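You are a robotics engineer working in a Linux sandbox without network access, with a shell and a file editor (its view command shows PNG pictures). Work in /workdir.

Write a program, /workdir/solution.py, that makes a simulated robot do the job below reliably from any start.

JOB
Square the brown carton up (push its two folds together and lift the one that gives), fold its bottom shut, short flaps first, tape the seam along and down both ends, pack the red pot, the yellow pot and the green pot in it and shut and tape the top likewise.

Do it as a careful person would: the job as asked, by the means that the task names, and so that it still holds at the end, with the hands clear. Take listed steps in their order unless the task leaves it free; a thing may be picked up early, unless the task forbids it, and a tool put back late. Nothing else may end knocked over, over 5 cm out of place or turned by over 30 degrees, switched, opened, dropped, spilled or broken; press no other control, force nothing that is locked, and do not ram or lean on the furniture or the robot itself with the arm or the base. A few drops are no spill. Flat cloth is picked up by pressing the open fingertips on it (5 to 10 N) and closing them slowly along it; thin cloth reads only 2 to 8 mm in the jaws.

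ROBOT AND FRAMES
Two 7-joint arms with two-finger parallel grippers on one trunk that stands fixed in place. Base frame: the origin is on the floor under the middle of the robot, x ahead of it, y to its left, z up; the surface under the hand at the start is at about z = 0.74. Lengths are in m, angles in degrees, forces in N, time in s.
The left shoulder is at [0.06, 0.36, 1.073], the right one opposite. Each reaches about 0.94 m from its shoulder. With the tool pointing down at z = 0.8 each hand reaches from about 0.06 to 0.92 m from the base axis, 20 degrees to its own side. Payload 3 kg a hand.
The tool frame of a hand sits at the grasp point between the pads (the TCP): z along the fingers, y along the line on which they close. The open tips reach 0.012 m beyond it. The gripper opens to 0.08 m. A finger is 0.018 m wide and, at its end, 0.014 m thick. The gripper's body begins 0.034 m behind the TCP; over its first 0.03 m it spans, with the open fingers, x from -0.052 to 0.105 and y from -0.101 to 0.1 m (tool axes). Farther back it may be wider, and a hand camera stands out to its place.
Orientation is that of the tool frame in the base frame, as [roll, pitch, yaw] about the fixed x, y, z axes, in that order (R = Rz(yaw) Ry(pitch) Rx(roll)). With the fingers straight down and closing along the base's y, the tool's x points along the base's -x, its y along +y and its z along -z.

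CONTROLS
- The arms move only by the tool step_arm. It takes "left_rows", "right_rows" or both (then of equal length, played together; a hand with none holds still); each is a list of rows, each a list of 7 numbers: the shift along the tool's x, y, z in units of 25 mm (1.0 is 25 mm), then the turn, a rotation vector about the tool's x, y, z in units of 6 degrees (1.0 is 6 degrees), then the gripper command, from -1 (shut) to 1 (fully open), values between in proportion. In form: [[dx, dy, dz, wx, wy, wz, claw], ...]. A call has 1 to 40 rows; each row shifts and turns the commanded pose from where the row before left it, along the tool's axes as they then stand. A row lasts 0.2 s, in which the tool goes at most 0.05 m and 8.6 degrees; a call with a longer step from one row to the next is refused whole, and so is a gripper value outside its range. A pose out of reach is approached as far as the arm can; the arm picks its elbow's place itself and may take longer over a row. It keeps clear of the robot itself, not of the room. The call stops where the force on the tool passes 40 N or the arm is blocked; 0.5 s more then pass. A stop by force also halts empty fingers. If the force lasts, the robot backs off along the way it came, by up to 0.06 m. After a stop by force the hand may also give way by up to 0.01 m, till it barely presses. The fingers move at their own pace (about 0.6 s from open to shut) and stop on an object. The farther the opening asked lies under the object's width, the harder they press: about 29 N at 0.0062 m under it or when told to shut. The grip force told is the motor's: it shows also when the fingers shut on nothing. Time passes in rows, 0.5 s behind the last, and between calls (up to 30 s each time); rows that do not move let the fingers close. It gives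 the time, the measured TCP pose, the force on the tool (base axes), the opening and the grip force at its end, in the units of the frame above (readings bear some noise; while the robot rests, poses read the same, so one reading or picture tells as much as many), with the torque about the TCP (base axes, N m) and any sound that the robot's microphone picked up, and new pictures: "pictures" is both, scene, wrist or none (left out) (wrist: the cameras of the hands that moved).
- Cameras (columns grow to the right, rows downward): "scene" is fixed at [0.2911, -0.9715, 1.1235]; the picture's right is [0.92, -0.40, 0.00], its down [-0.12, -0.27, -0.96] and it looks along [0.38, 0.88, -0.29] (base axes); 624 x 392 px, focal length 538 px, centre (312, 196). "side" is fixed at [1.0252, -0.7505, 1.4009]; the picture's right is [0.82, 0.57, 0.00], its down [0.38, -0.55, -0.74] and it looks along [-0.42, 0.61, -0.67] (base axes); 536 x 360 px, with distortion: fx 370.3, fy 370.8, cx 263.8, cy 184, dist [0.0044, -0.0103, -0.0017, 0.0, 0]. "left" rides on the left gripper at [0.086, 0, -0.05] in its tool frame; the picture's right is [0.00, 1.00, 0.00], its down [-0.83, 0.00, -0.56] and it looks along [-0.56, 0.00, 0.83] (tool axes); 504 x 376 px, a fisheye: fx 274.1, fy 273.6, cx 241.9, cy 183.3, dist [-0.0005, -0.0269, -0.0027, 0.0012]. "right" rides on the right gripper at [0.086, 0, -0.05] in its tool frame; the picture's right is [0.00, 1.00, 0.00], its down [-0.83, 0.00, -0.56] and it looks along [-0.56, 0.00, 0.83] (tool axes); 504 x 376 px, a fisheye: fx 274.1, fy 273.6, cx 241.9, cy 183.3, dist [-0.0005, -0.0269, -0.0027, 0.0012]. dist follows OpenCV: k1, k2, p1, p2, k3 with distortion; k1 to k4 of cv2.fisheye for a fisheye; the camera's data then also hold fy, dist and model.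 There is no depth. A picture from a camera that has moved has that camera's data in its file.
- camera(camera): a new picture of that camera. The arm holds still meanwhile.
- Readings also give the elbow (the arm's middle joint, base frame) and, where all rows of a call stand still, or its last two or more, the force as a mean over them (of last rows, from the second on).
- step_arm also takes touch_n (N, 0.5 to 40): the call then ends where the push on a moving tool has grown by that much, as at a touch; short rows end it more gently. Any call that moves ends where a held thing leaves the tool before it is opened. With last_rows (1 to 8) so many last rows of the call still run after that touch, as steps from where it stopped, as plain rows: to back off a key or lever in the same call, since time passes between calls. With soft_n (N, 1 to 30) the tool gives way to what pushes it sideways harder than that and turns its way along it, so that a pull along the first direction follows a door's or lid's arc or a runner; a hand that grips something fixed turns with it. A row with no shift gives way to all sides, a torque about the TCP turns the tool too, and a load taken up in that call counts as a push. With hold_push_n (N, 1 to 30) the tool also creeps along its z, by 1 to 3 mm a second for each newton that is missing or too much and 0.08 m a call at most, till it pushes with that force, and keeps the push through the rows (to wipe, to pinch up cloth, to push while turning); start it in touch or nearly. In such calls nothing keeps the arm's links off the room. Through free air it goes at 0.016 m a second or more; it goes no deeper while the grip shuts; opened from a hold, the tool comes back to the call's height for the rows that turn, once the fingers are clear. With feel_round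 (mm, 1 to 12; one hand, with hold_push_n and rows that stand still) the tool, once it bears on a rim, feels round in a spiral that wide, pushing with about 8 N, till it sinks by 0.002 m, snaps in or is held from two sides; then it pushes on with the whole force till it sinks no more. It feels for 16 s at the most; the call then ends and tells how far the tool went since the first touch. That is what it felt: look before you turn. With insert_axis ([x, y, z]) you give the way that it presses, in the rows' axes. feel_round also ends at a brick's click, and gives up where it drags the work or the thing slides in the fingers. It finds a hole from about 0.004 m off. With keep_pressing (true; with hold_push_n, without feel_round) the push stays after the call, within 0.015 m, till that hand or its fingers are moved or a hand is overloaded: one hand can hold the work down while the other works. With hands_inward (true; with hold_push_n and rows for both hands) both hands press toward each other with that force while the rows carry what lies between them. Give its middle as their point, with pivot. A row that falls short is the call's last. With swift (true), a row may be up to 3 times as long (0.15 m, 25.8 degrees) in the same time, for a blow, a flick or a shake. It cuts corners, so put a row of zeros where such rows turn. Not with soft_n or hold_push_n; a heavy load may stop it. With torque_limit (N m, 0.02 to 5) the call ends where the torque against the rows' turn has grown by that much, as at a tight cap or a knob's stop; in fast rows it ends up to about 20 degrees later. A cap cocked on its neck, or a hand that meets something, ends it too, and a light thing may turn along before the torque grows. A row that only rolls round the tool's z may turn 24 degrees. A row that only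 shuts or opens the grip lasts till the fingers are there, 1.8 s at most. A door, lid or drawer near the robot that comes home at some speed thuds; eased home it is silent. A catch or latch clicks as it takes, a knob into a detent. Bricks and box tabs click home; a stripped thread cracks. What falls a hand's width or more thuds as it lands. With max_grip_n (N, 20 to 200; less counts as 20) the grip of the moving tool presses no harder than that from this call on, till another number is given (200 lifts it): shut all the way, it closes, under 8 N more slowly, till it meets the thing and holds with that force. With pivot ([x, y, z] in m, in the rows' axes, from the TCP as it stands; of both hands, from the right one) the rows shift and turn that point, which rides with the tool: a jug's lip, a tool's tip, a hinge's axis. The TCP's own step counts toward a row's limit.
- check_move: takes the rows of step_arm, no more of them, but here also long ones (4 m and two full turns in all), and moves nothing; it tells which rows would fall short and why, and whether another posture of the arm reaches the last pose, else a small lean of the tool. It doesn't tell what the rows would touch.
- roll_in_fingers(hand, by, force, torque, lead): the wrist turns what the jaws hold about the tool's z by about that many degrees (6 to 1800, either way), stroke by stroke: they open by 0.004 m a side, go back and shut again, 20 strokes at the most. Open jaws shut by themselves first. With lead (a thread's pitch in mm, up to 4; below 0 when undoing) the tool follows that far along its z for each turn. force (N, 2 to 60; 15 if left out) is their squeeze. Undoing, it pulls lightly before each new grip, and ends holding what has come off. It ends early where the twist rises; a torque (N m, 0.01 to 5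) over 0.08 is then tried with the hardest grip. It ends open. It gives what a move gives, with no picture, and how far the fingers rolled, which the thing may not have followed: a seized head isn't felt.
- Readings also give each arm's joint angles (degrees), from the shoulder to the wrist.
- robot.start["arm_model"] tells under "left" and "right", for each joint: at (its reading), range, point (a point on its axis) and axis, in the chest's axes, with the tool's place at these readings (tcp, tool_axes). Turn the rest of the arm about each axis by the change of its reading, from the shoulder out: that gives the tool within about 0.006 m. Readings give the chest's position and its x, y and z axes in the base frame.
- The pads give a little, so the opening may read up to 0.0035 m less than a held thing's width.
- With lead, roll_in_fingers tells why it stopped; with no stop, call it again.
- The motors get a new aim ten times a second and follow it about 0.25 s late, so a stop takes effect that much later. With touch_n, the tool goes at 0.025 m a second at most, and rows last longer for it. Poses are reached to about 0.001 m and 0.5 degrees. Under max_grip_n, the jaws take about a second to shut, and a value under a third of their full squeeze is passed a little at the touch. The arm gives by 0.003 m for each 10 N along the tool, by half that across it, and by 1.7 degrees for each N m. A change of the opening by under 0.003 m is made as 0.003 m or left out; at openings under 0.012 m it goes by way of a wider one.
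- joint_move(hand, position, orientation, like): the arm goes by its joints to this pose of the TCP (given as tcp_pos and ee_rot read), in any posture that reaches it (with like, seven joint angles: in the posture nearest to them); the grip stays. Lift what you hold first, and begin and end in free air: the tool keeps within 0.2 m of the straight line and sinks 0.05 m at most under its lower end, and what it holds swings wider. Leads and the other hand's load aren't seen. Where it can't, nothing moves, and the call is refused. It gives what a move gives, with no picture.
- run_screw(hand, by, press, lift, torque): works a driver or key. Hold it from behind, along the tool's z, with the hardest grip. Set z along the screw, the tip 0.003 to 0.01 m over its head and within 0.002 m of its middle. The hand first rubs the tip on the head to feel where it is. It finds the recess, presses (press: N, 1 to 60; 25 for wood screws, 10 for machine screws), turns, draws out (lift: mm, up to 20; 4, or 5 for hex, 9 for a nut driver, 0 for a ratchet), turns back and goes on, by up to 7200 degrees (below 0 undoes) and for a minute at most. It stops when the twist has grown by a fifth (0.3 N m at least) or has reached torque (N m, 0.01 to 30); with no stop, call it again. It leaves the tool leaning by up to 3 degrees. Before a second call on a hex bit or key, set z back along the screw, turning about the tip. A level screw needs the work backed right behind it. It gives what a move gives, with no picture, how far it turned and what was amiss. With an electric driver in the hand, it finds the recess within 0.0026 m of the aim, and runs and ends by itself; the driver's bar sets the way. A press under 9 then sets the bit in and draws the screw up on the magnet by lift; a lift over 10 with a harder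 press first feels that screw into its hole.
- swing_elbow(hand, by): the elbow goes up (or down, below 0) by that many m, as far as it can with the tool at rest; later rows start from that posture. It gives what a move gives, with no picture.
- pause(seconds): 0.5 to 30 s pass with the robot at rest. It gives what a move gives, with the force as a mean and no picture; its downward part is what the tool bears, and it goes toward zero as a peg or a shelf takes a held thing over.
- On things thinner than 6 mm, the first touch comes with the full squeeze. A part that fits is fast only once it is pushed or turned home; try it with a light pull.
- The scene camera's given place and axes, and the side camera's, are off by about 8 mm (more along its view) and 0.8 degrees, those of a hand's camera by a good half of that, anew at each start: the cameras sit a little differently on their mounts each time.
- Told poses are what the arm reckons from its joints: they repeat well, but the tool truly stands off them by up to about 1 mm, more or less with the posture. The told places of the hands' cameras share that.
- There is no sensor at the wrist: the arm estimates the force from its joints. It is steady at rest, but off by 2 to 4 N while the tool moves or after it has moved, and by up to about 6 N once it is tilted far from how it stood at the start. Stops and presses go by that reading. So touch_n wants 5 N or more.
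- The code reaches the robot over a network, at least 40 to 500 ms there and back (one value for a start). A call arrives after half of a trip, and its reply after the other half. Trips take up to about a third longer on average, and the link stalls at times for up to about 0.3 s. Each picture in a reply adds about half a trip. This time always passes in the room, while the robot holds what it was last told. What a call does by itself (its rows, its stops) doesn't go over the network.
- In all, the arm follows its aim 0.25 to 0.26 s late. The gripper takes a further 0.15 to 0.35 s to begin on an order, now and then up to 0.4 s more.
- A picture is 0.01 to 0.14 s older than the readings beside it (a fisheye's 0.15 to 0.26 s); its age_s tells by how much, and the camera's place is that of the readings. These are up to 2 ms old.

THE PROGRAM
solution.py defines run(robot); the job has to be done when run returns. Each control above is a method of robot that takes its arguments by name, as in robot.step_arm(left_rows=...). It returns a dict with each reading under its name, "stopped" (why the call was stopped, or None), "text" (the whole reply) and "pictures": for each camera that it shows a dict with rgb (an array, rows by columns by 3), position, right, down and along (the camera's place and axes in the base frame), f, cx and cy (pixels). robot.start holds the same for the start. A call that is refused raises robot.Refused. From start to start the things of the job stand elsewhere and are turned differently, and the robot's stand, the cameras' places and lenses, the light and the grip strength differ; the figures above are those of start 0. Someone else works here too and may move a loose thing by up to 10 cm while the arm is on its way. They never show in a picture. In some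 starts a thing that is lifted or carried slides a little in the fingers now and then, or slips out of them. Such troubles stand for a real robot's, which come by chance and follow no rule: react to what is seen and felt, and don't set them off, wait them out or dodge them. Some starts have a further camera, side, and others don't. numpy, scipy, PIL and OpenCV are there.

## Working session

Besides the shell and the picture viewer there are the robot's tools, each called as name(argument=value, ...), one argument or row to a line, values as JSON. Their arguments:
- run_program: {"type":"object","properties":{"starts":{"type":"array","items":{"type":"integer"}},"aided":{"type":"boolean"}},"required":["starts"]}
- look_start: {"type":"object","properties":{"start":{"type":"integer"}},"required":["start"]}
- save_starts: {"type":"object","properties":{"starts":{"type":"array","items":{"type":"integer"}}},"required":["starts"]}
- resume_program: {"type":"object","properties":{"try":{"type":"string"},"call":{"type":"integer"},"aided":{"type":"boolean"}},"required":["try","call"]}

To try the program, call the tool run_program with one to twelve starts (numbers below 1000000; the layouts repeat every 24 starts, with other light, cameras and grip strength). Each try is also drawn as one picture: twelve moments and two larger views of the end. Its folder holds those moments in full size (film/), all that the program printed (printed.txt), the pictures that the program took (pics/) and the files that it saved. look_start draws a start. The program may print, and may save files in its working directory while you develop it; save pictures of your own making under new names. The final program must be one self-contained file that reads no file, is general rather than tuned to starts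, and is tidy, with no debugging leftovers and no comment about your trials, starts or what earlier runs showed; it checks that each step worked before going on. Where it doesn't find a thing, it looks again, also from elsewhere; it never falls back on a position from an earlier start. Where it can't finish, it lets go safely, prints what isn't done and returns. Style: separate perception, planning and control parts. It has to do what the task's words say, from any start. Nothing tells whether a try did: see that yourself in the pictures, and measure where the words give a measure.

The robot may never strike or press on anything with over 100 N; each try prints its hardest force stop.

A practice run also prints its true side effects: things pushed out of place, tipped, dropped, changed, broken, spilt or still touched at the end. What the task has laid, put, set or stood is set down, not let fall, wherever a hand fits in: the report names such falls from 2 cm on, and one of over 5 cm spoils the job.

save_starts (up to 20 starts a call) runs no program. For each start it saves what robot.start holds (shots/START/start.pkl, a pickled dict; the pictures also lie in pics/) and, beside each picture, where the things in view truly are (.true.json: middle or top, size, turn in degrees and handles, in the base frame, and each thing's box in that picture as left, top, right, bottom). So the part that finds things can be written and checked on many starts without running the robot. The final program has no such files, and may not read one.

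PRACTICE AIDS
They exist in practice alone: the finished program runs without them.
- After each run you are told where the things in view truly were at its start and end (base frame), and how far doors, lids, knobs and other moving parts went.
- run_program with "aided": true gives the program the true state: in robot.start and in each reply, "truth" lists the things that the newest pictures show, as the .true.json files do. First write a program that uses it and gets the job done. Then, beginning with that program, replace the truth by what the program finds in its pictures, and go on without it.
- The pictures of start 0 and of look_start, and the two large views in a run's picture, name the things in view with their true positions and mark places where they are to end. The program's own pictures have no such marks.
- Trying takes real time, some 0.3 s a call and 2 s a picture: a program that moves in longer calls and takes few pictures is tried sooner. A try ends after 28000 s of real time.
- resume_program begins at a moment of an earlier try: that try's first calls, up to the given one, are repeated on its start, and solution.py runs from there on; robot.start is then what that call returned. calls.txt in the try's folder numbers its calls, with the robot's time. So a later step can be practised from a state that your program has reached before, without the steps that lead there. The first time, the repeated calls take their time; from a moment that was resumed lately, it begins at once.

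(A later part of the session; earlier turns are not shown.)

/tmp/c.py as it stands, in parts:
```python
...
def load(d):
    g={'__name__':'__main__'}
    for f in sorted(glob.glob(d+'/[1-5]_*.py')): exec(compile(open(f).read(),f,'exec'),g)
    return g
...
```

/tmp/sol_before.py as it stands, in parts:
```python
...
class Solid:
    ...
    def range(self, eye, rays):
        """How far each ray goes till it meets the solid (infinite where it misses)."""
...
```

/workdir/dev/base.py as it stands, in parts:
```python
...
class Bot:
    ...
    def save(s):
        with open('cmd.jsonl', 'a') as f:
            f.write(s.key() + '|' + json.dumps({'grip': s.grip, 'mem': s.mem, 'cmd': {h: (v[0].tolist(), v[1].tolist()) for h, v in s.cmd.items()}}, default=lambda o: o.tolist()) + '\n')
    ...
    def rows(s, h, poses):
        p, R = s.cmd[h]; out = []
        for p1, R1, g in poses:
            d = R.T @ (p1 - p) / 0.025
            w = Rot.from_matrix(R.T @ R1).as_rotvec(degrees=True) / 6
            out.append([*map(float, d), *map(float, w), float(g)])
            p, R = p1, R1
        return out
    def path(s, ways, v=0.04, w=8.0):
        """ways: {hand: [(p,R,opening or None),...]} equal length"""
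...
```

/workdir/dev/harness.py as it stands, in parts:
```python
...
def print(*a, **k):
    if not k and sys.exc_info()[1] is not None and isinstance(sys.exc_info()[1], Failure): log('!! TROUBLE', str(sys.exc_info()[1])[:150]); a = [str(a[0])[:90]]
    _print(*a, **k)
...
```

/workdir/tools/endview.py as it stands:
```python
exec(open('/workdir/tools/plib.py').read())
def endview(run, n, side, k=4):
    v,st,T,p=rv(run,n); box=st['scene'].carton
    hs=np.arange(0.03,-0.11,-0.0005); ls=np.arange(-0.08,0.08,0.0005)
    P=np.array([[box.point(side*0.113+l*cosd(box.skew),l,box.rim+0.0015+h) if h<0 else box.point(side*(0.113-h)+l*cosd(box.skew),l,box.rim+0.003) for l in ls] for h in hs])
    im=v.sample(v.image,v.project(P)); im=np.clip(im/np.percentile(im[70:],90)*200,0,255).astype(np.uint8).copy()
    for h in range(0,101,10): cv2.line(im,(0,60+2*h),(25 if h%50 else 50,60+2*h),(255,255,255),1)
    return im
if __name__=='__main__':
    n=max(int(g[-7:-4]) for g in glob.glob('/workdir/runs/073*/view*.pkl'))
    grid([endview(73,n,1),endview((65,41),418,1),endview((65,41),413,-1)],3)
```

View /workdir/runs/096_start142/film.png

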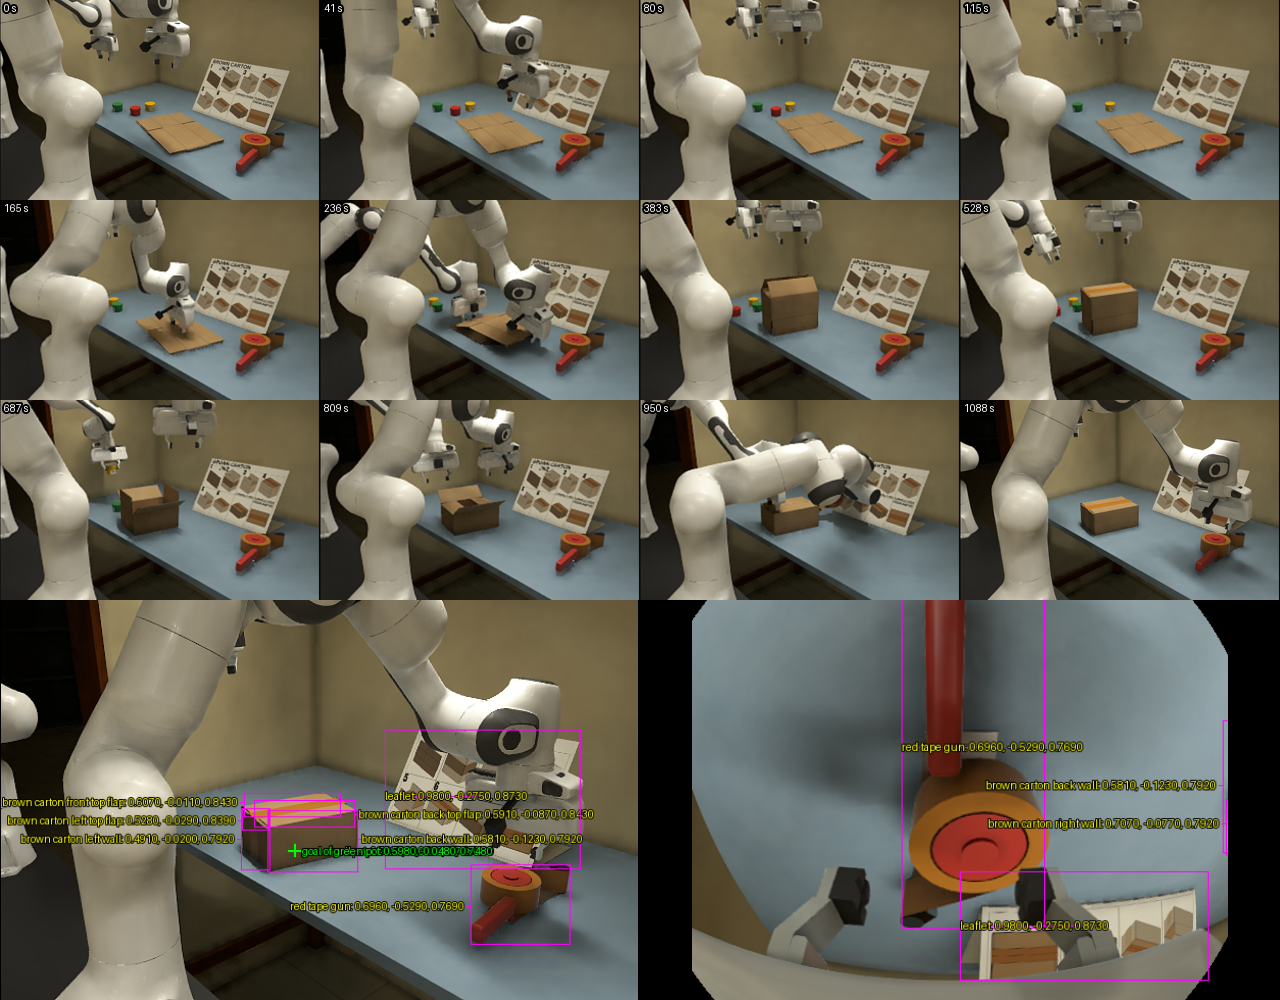

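```bash
cd /workdir && cmp solution.py runs/096_start142/solution.py && echo identical; for s in 132 133 134 135 136 137 138 139 140 141 142 143; do echo "== $s"; tail -n 30 runs/096_start$s/printed.txt; done; cat tools/plib.py | head -60
```

```text
identical
== 132
The pots are packed, and the carton is taped at its bottom and its top.
== 133
Trouble: the yellow pot has moved.
The pots are packed, and the carton is taped at its bottom and its top.
== 134
Trouble: a move was cut short: stopped (right hand): the held thing left the tool; the commanded pose is now the measured one.
The pots are packed, and the carton is taped at its bottom and its top.
== 135
Trouble: a move was cut short: stopped in row 9 (left hand): the force on the tool changed by as much as was asked; the commanded pose now lies on the row's line, as far along as the tool got.
Trouble: a move was cut short: stopped in row 9 (left hand): the held thing left the tool; the commanded pose is now the measured one.
The pots are packed, and the carton is taped at its bottom and its top.
== 136
The pots are packed, and the carton is taped at its bottom and its top.
== 137
The pots are packed, and the carton is taped at its bottom and its top.
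== 138
The pots are packed, and the carton is taped at its bottom and its top.
== 139
The pots are packed, and the carton is taped at its bottom and its top.
== 140
The pots are packed, and the carton is taped at its bottom and its top.
== 141
Trouble: the yellow pot has moved.
The pots are packed, and the carton is taped at its bottom and its top.
== 142
Trouble: a move was cut short: stopped in row 3 (left hand): the held thing left the tool; the commanded pose is now the measured one.
Trouble: a move was cut short: stopped (left hand): the held thing left the tool; the commanded pose is now the measured one.
Trouble: a move was cut short: stopped (right hand): the held thing left the tool; the commanded pose is now the measured one.
Trouble: a move was cut short: stopped in row 4 (right hand): the held thing left the tool; the commanded pose is now the measured one.
The pots are packed, and the carton is taped at its bottom and its top.
== 143
Trouble: the green pot has moved.
Trouble: a move was cut short: stopped (left hand): the held thing left the tool; the commanded pose is now the measured one.
Trouble: a move was cut short: stopped (right hand): the held thing left the tool; the commanded pose is now the measured one.
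The pots are packed, and the carton is taped at its bottom and its top.
import pickle, os, glob, json, sys, time
for f in sorted(glob.glob('/workdir/src/[1-5]_*.py')): exec(compile(open(f).read(), f, 'exec'))
from PIL import Image
np.set_printoptions(precision=4, suppress=True, linewidth=200)
def survey(n):
    d = pickle.load(open(f'/workdir/data/survey{n}.pkl', 'rb'))
    mounts = {h: np.zeros(6) for h in HANDS}
    return [View(p, mounts[h]) for h, p in d['views']], mounts, d
SURVEYS = [n for n in range(24) if os.path.exists(f'/workdir/data/survey{n}.pkl')]
def truths(T):
    o = {}
    if 'brown carton' in T: c = T['brown carton']; o['carton'] = Tube(*c['centre'][:2], c['yaw'])
    for k in POTS:
        if k + ' pot' in T: o[k] = Thing(*T[k + ' pot']['centre'][:2])
    if 'red tape gun' in T: g = T['red tape gun']; o['gun'] = Thing(*g['handles'][0][:2], g['yaw'])
    if 'leaflet' in T:
        l = T['leaflet']; yaw = ((l['yaw'] + 180) % 180 - 90); o['leaflet'] = Thing(*(vec(*l['centre']) - 0.0965 * heading(yaw))[:2], yaw)
    return o
def draw(view, solids, k=2, reach=3):
    im = np.clip(view.image * (150, 165, 170), 0, 255).astype(np.uint8); im = cv2.resize(im, None, fx=k, fy=k, interpolation=cv2.INTER_CUBIC)
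    if solids:
        w, px, nr = outline_samples(view, solids)
        if len(px):
            sh, ok = find_edges(view, px, nr, reach)
            for p, o, s in zip(px, ok, sh): cv2.circle(im, tuple(((p + .5) * k * 4 - 2).round().astype(int)), 4, (0, 0, 255) if o and abs(s) < 1 else (255, 0, 255) if o else (0, 0, 0), -1, cv2.LINE_AA, 2)
    return im
def classes(view):
    im = np.zeros(view.image.shape, np.uint8)
    for k, c in dict(table=(60, 90, 160), card=(150, 110, 60), red=(255, 0, 0), yellow=(255, 255, 0), green=(0, 255, 0), orange=(255, 140, 0), white=(255, 255, 255)).items(): im[view.masks[k]] = c
    return im
def grid(ims, cols, f='/workdir/v/s.png', scale=1):
    ims = list(ims) + [0 * ims[0]] * (-len(ims) % cols)
    M = np.vstack([np.hstack(ims[i:i + cols]) for i in range(0, len(ims), cols)])
    if scale != 1: M = cv2.resize(M, None, fx=scale, fy=scale, interpolation=cv2.INTER_AREA)
    Image.fromarray(M).save(f)
def scenes():
    out = {}
    for n, (r, c, g, p) in pickle.load(open('/workdir/data/scenes.pkl', 'rb')).items():
        out[n] = Scene(Room(r['edge'], r['left'], r['right'], Thing(**r['leaflet'])), Tube(**c), Thing(**g), {k: Thing(**v) for k, v in p.items()})
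    return out
def why(P, ways, tr, sc, touched=(), load=(), now=None):
    paths = subdivide({h: w[0] for h, w in ways.items()}, ways, 0.04, 12); o = []
    names = {**{k: v for k, v in loose_solids(sc).items()}, 'fixed': fixed_solids(sc.room)}
    for h, t in tr.items():
        A = P.arms[h]; B = A.balls(t); m = np.minimum(t - A.low, A.high - t)
        r = [A.solve(q[None], p, 0) for q, p in zip(t, paths[h])]; miss = np.array([x[1][0] for x in r]); mob = np.array([x[2][0] for x in r])
        if m.min() < 11: o.append('%s j%d m%.0f@%d' % (h[0], m.min(0).argmin() + 1, m.min(), m.min(1).argmin()))
        if miss.max() > 7e-4: o.append('%s miss%.3f@%d' % (h[0], miss.max(), miss.argmax()))
        if mob.min() < 0.035: o.append('%s mob%.3f@%d' % (h[0], mob.min(), mob.argmin()))
        for k, v in names.items():
            if not (k in touched and k != 'carton'):
                g = Obstacles(v).gap(B[:, :, None, :])
                if g.min() < 0.018: o.append('%s link%d-%s %.3f@%d' % (h[0], g.min(0).argmin(), k, g.min(), g.min(1).argmin()))
            if k not in touched and k != 'table':
                g = np.array([Obstacles(v).gap(hand_balls(*p, load)[:, None]) for p in paths[h]])
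                if g.min() < 0.005: o.append('%s hand%d-%s %.3f@%d' % (h[0], g.min(0).argmin(), k, g.min(), g.min(1).argmin()))
    Bs = [P.arms[h].all_balls(tr[h] if h in tr else now[h][None], load if h in tr else ()) for h in HANDS]
    n = len(Arm.RADII); g = min(gap_between(Bs[0][:, :n], Bs[1]).min(), gap_between(Bs[0], Bs[1][:, :n]).min())
    if g < 0.018: o.append('arms %.3f' % g)
    return '[' + ', '.join(o) + ' /%d]' % len(next(iter(paths.values())))
```

```bash
cd /workdir && python3 - <<'E'
from PIL import Image, ImageDraw
import glob
ims=[]
for s in range(132,144):
    f=sorted(glob.glob(f'runs/096_start{s}/film/*.png'))[-1]
    im=Image.open(f).convert('RGB'); ImageDraw.Draw(im).text((5,5),str(s),fill=(255,255,0)); ims.append(im)
print([i.size for i in ims])
w,h=624,392
M=Image.new('RGB',(w*3,h*4))
for i,im in enumerate(ims): M.paste(im.resize((w,h)),((i%3)*w,(i//3)*h))
M.save('v/s.png')
E
ls runs/096_start142/pics | tail -20; tail -40 runs/096_start142/calls.txt | cut -c1-160; grep -n "def pv" -A14 tools/plib.py
```

```text
[(640, 400), (640, 400), (640, 400), (640, 400), (640, 400), (640, 400), (640, 400), (640, 400), (640, 400), (640, 400), (640, 400), (640, 400)]
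579_left.json
579_left.png
580_right.json
580_right.png
583_left.json
583_left.png
588_right.json
588_right.png
594_right.json
594_right.png
597_right.json
597_right.png
599_right.json
599_right.png
601_right.json
601_right.png
603_right.json
603_right.png
610_right.json
610_right.png
514 1024.3 s joint_move
515 1026.9 s joint_move
516 1028.9 s step_arm
517 1029.2 s camera
518 1029.9 s camera
519 1030.7 s camera
520 1031.4 s camera
521 1032.1 s camera
522 1032.7 s camera
523 1033.4 s camera
524 1034.0 s camera
525 1036.9 s joint_move
526 1038.2 s step_arm
527 1038.6 s camera
528 1040.9 s joint_move
529 1042.2 s step_arm
530 1045.3 s joint_move
531 1046.6 s step_arm
532 1047.0 s camera
533 1050.2 s joint_move
534 1051.5 s step_arm
535 1054.9 s joint_move
536 1057.4 s step_arm
537 1057.8 s camera
538 1059.7 s joint_move
539 1061.0 s step_arm
540 1061.4 s camera
541 1067.6 s step_arm
542 1068.0 s camera
543 1070.7 s step_arm
544 1071.1 s camera
545 1073.2 s step_arm
546 1073.6 s camera
547 1075.3 s joint_move
548 1076.7 s step_arm
549 1079.3 s step_arm
550 1082.1 s step_arm
551 1084.4 s step_arm
552 1086.7 s step_arm
553 1087.1 s camera
74:def pv(run, n, mount=None):
75-    """picture of call n of any whole run -> View"""
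76-    d = '/workdir/runs/%03d_start%d' % run
77-    cams = [int(l.split()[0]) for l in open(d + '/calls.txt') if l.split()[-1] == 'camera']
78-    files = sorted((f for f in glob.glob(d + '/pics/*.png') if not os.path.basename(f).startswith('000_')), key=lambda f: int(os.path.basename(f).split('_')[0]))
79-    assert len(files) == len(cams), (len(files), len(cams))
80-    f = files[cams.index(n)]; pic = json.load(open(f[:-3] + 'json')); pic['rgb'] = np.array(Image.open(f).convert('RGB'))
81-    h = os.path.basename(f).split('_')[1]; f0 = next(g for g in files if g.endswith(h)); usual = View({**json.load(open(f0[:-3] + 'json')), 'rgb': np.array(Image.open(f0).convert('RGB'))}, np.zeros(6)).table
82-    v = View(pic, np.zeros(6) if mount is None else mount, usual); v.rgb = pic['rgb']; v.hand = os.path.basename(f).split('_')[1][:-4]
83-    return v
```

View /workdir/v/s.png

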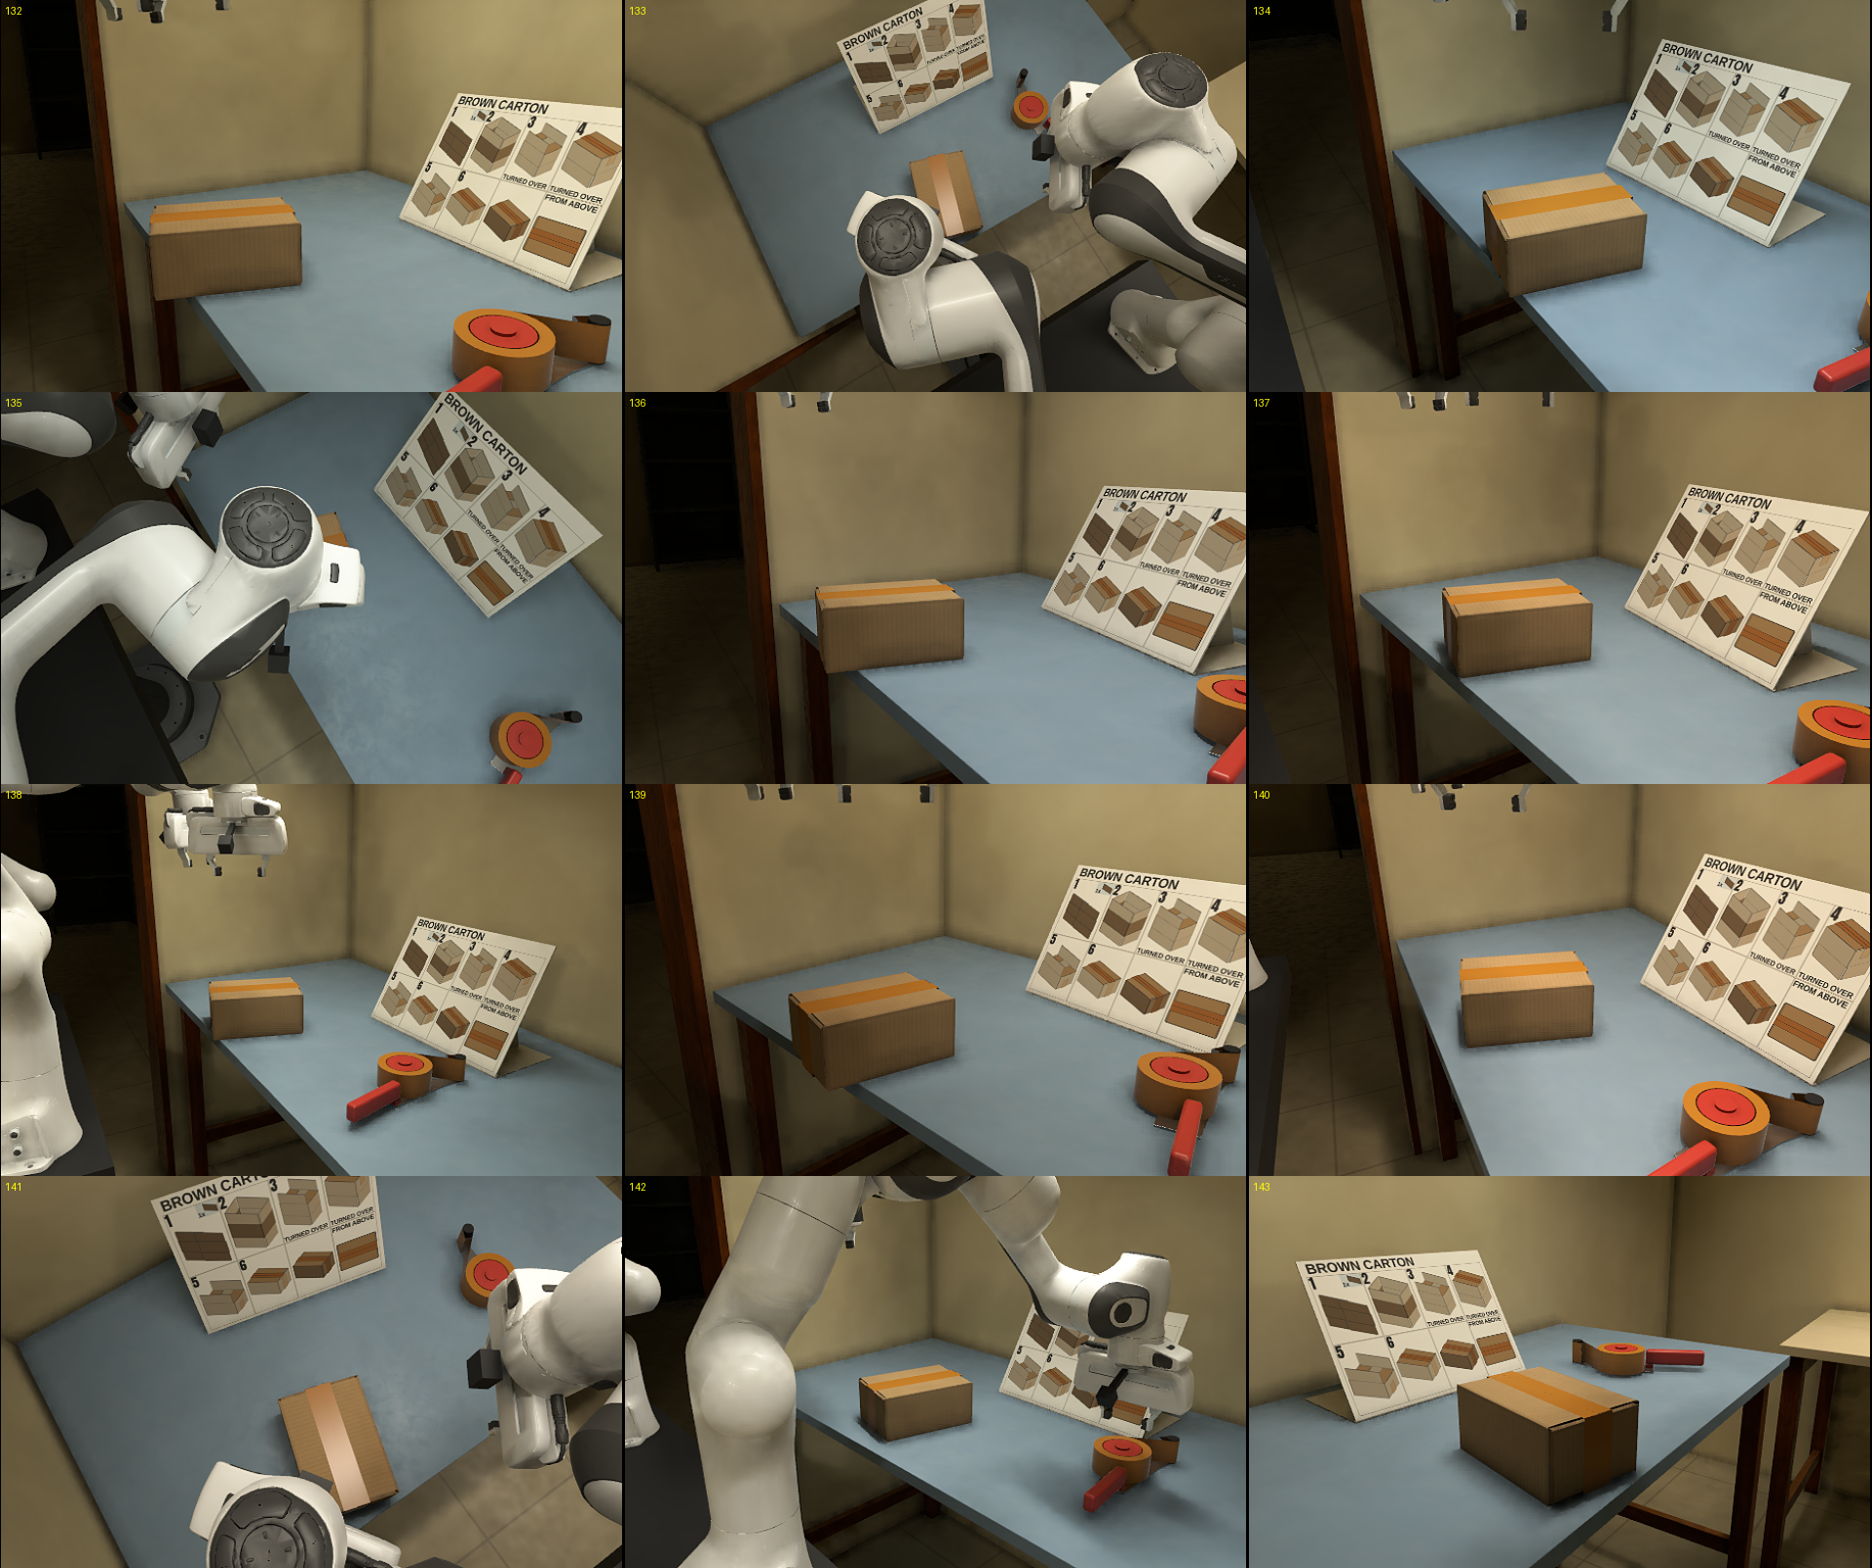

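```bash
cd /workdir && grep -n "def check_tape\|def tape_seen\|def inspect\|tail" src/6_*.py src/5_*.py | head -40; cat tools/tails.py | head -40
```

```text
import sys as _s; _a=_s.argv[1:]
__name__='x'; exec(open('/workdir/tools/endview.py').read())
import re
ims=[]
for a in _a[1:]:
    run=(int(_a[0]),int(a)); t=open('/workdir/runs/%03d_start%d/log.txt'%run).read()
    for l,r in re.findall(r'#(\d+) cam l[^\n]*?#(\d+) cam r    taped [\d.]+\n    taped',t):
        ims+=[endview(run,int(r),1),endview(run,int(l),-1)]
grid(ims,4,scale=.75)
```

```bash
cd /workdir && python3 - <<'E'
from PIL import Image, ImageDraw
import glob, os
for s in (135,):
    fs=sorted(glob.glob(f'runs/096_start{s}/pics/*.png'), key=lambda f:int(os.path.basename(f).split('_')[0]))[-16:]
    M=Image.new('RGB',(504*4,376*4))
    for i,f in enumerate(fs):
        im=Image.open(f).convert('RGB'); ImageDraw.Draw(im).text((5,5),os.path.basename(f),fill=(255,255,0)); M.paste(im,((i%4)*504,(i//4)*376))
    M.resize((1512,1128)).save('v/s.png')
E
```

```text
(no output)
```

View /workdir/v/s.png

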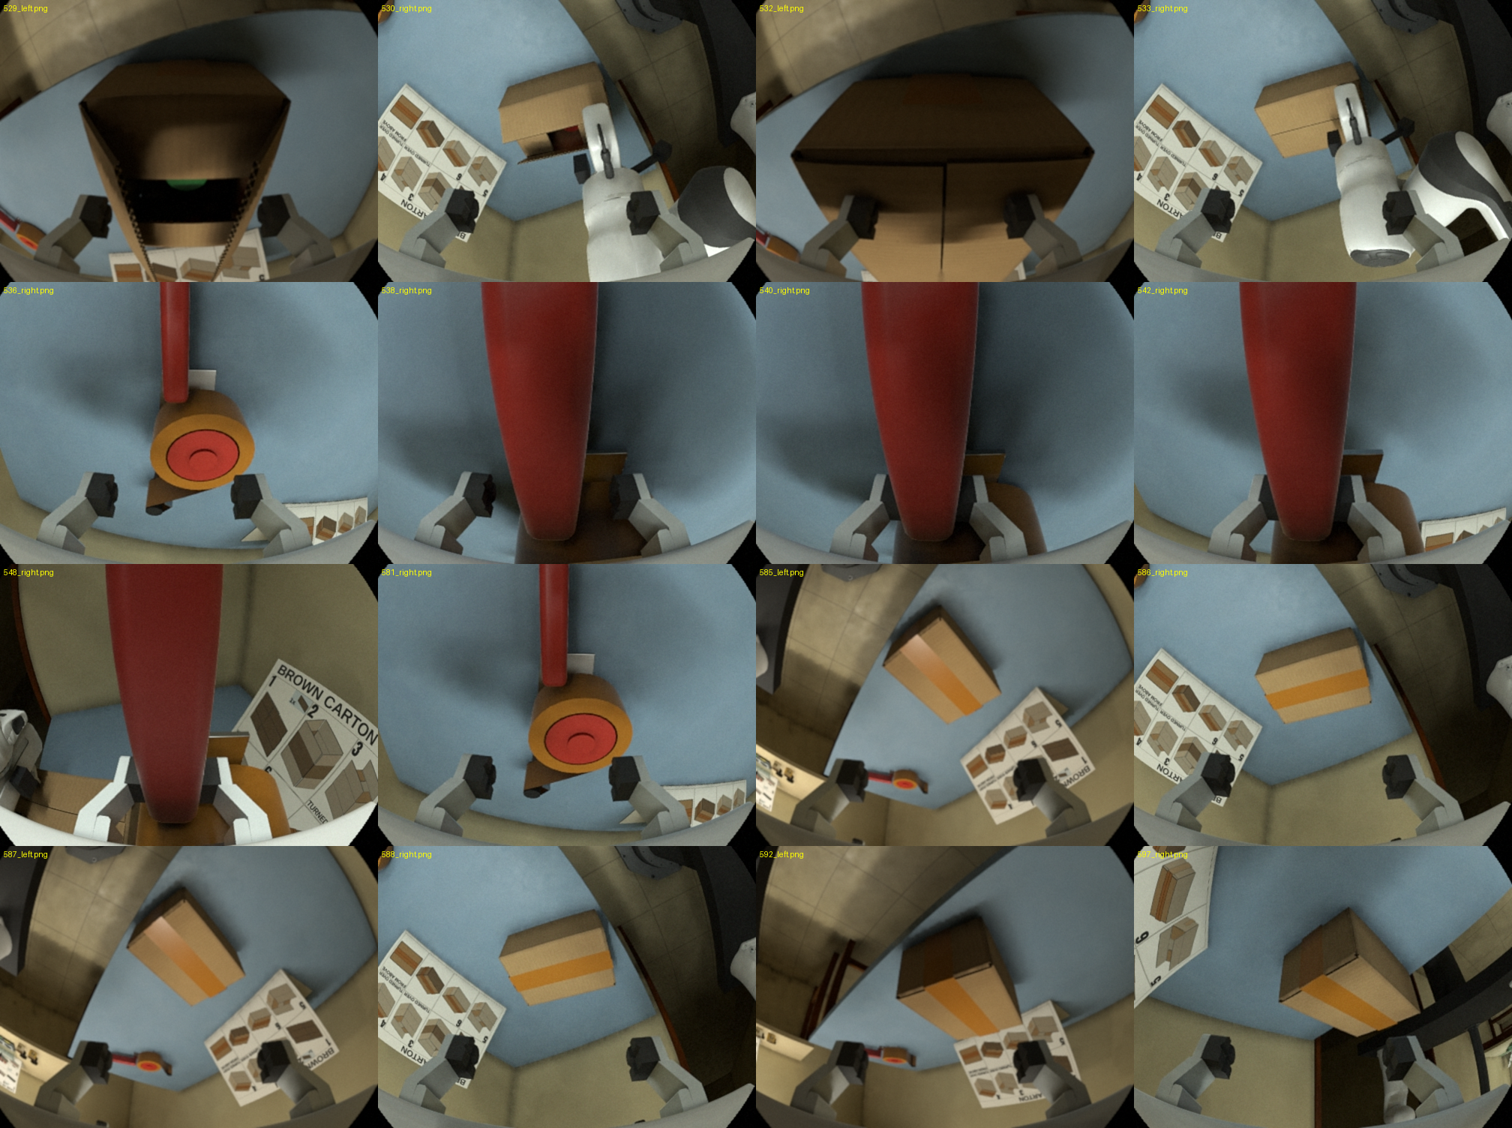

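```bash
cd /workdir && cat tools/endview.py; grep -n "tape" src/6_*.py | head -60; cut -d' ' -f1,4 runs/096_start135/calls.txt | tail -32 | tr '\n' ';'
```

```text
exec(open('/workdir/tools/plib.py').read())
def endview(run, n, side, k=4):
    v,st,T,p=rv(run,n); box=st['scene'].carton
    hs=np.arange(0.03,-0.11,-0.0005); ls=np.arange(-0.08,0.08,0.0005)
    P=np.array([[box.point(side*0.113+l*cosd(box.skew),l,box.rim+0.0015+h) if h<0 else box.point(side*(0.113-h)+l*cosd(box.skew),l,box.rim+0.003) for l in ls] for h in hs])
    im=v.sample(v.image,v.project(P)); im=np.clip(im/np.percentile(im[70:],90)*200,0,255).astype(np.uint8).copy()
    for h in range(0,101,10): cv2.line(im,(0,60+2*h),(25 if h%50 else 50,60+2*h),(255,255,255),1)
    return im
if __name__=='__main__':
    n=max(int(g[-7:-4]) for g in glob.glob('/workdir/runs/073*/view*.pkl'))
    grid([endview(73,n,1),endview((65,41),418,1),endview((65,41),413,-1)],3)
10:    print("The pots are packed, and the carton is taped at its bottom and its top.")
509 step_arm;510 step_arm;511 step_arm;512 step_arm;513 step_arm;514 step_arm;515 step_arm;516 joint_move;517 joint_move;518 step_arm;519 step_arm;520 step_arm;521 step_arm;522 step_arm;523 camera;524 joint_move;525 joint_move;526 step_arm;527 camera;528 camera;529 camera;530 camera;531 joint_move;532 step_arm;533 camera;534 joint_move;535 step_arm;536 joint_move;537 step_arm;538 camera;539 joint_move;540 step_arm;
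```

```bash
cd /workdir && cat > tools/ends_final.py <<'E'
import glob, os, sys, json, numpy as np, cv2
from PIL import Image
run=int(sys.argv[1]); rows=[]
for s in sys.argv[2:]:
    fs=sorted(glob.glob(f'runs/{run:03d}_start{s}/pics/*.png'), key=lambda f:int(os.path.basename(f).split('_')[0]))
    fs=[f for f in fs if not os.path.basename(f).startswith('000')]
    n=[int(os.path.basename(f).split('_')[0]) for f in fs]; h=[os.path.basename(f).split('_')[1][0] for f in fs]
    found=[]
    for i in range(4,len(fs)-1):
        if h[i]=='l' and h[i+1]=='r' and 3<=n[i]-n[i-1]<=8 and 3<=n[i+1]-n[i]<=9 and n[i-1]-n[i-2]==1:
            im=np.array(Image.open(fs[i]).convert('RGB')); hsv=cv2.cvtColor(im,cv2.COLOR_RGB2HSV)
            a=json.load(open(fs[i+1][:-3]+'json'))
            found.append((i,a['along']))
    print(s,[(n[i],np.round(a,2).tolist()) for i,a in found])
    found=[i for i,a in found if a[0]<-0.1][-2:]
    tiles=[]
    for i in found:
        for f in fs[i:i+2]:
            im=np.array(Image.open(f).convert('RGB'))[50:290,130:370].astype(float)/255
            im=(np.clip(im**0.6,0,1)*255).astype(np.uint8); im=cv2.resize(im,None,fx=1.5,fy=1.5,interpolation=cv2.INTER_CUBIC)
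            cv2.putText(im,s+' '+os.path.basename(f)[:-4],(4,14),0,.5,(255,255,0),1); tiles.append(im)
    tiles+=[np.zeros((360,360,3),np.uint8)]*(4-len(tiles)); rows.append(np.hstack(tiles))
Image.fromarray(np.vstack(rows)).save('v/s.png')
E
python3 tools/ends_final.py 96 132 133 134 135
```

```text
132 [(308, [-0.17, 0.79, -0.58]), (524, [-0.34, 0.6, -0.72])]
133 [(316, [-0.36, 0.73, -0.58]), (533, [-0.39, 0.71, -0.59])]
134 [(252, [-0.36, 0.72, -0.59]), (502, [-0.43, 0.69, -0.59])]
135 [(316, [-0.37, 0.72, -0.59]), (592, [-0.39, 0.71, -0.59])]
```

View /workdir/v/s.png

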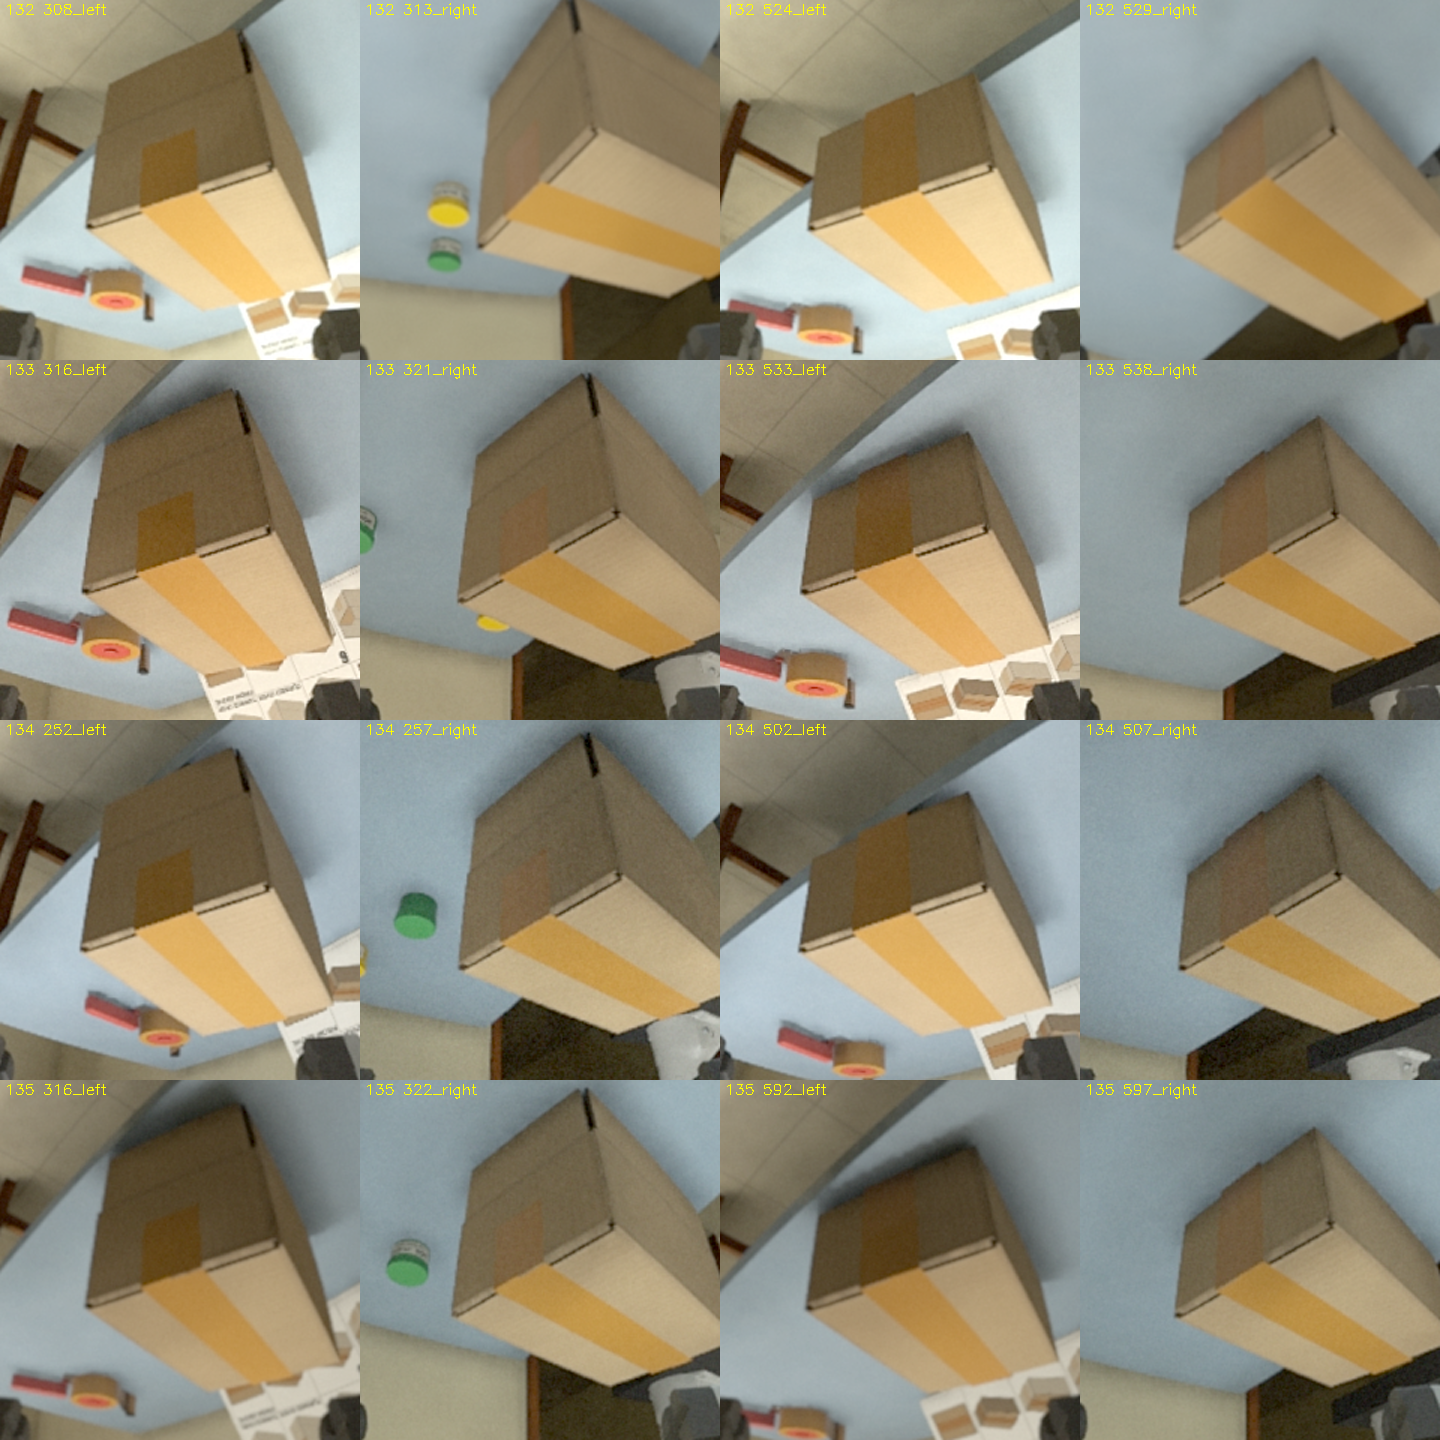

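```bash
cd /workdir && python3 tools/ends_final.py 96 136 137 138 139 && cp v/s.png v/e1.png && python3 tools/ends_final.py 96 140 141 142 143 && cp v/s.png v/e2.png
```

```text
136 [(295, [-0.38, 0.72, -0.58]), (537, [-0.41, 0.7, -0.59])]
137 [(296, [-0.36, 0.72, -0.59]), (507, [-0.4, 0.71, -0.59])]
138 [(296, [-0.37, 0.72, -0.58]), (508, [-0.39, 0.71, -0.59])]
139 [(294, [-0.37, 0.72, -0.58]), (506, [-0.44, 0.69, -0.58])]
140 [(298, [-0.38, 0.72, -0.58]), (508, [-0.42, 0.69, -0.58])]
141 [(274, [-0.36, 0.73, -0.59]), (502, [-0.39, 0.71, -0.58])]
142 [(317, [-0.37, 0.72, -0.58]), (583, [-0.4, 0.7, -0.59])]
143 [(347, [-0.37, 0.72, -0.59]), (622, [-0.4, 0.7, -0.59])]
```

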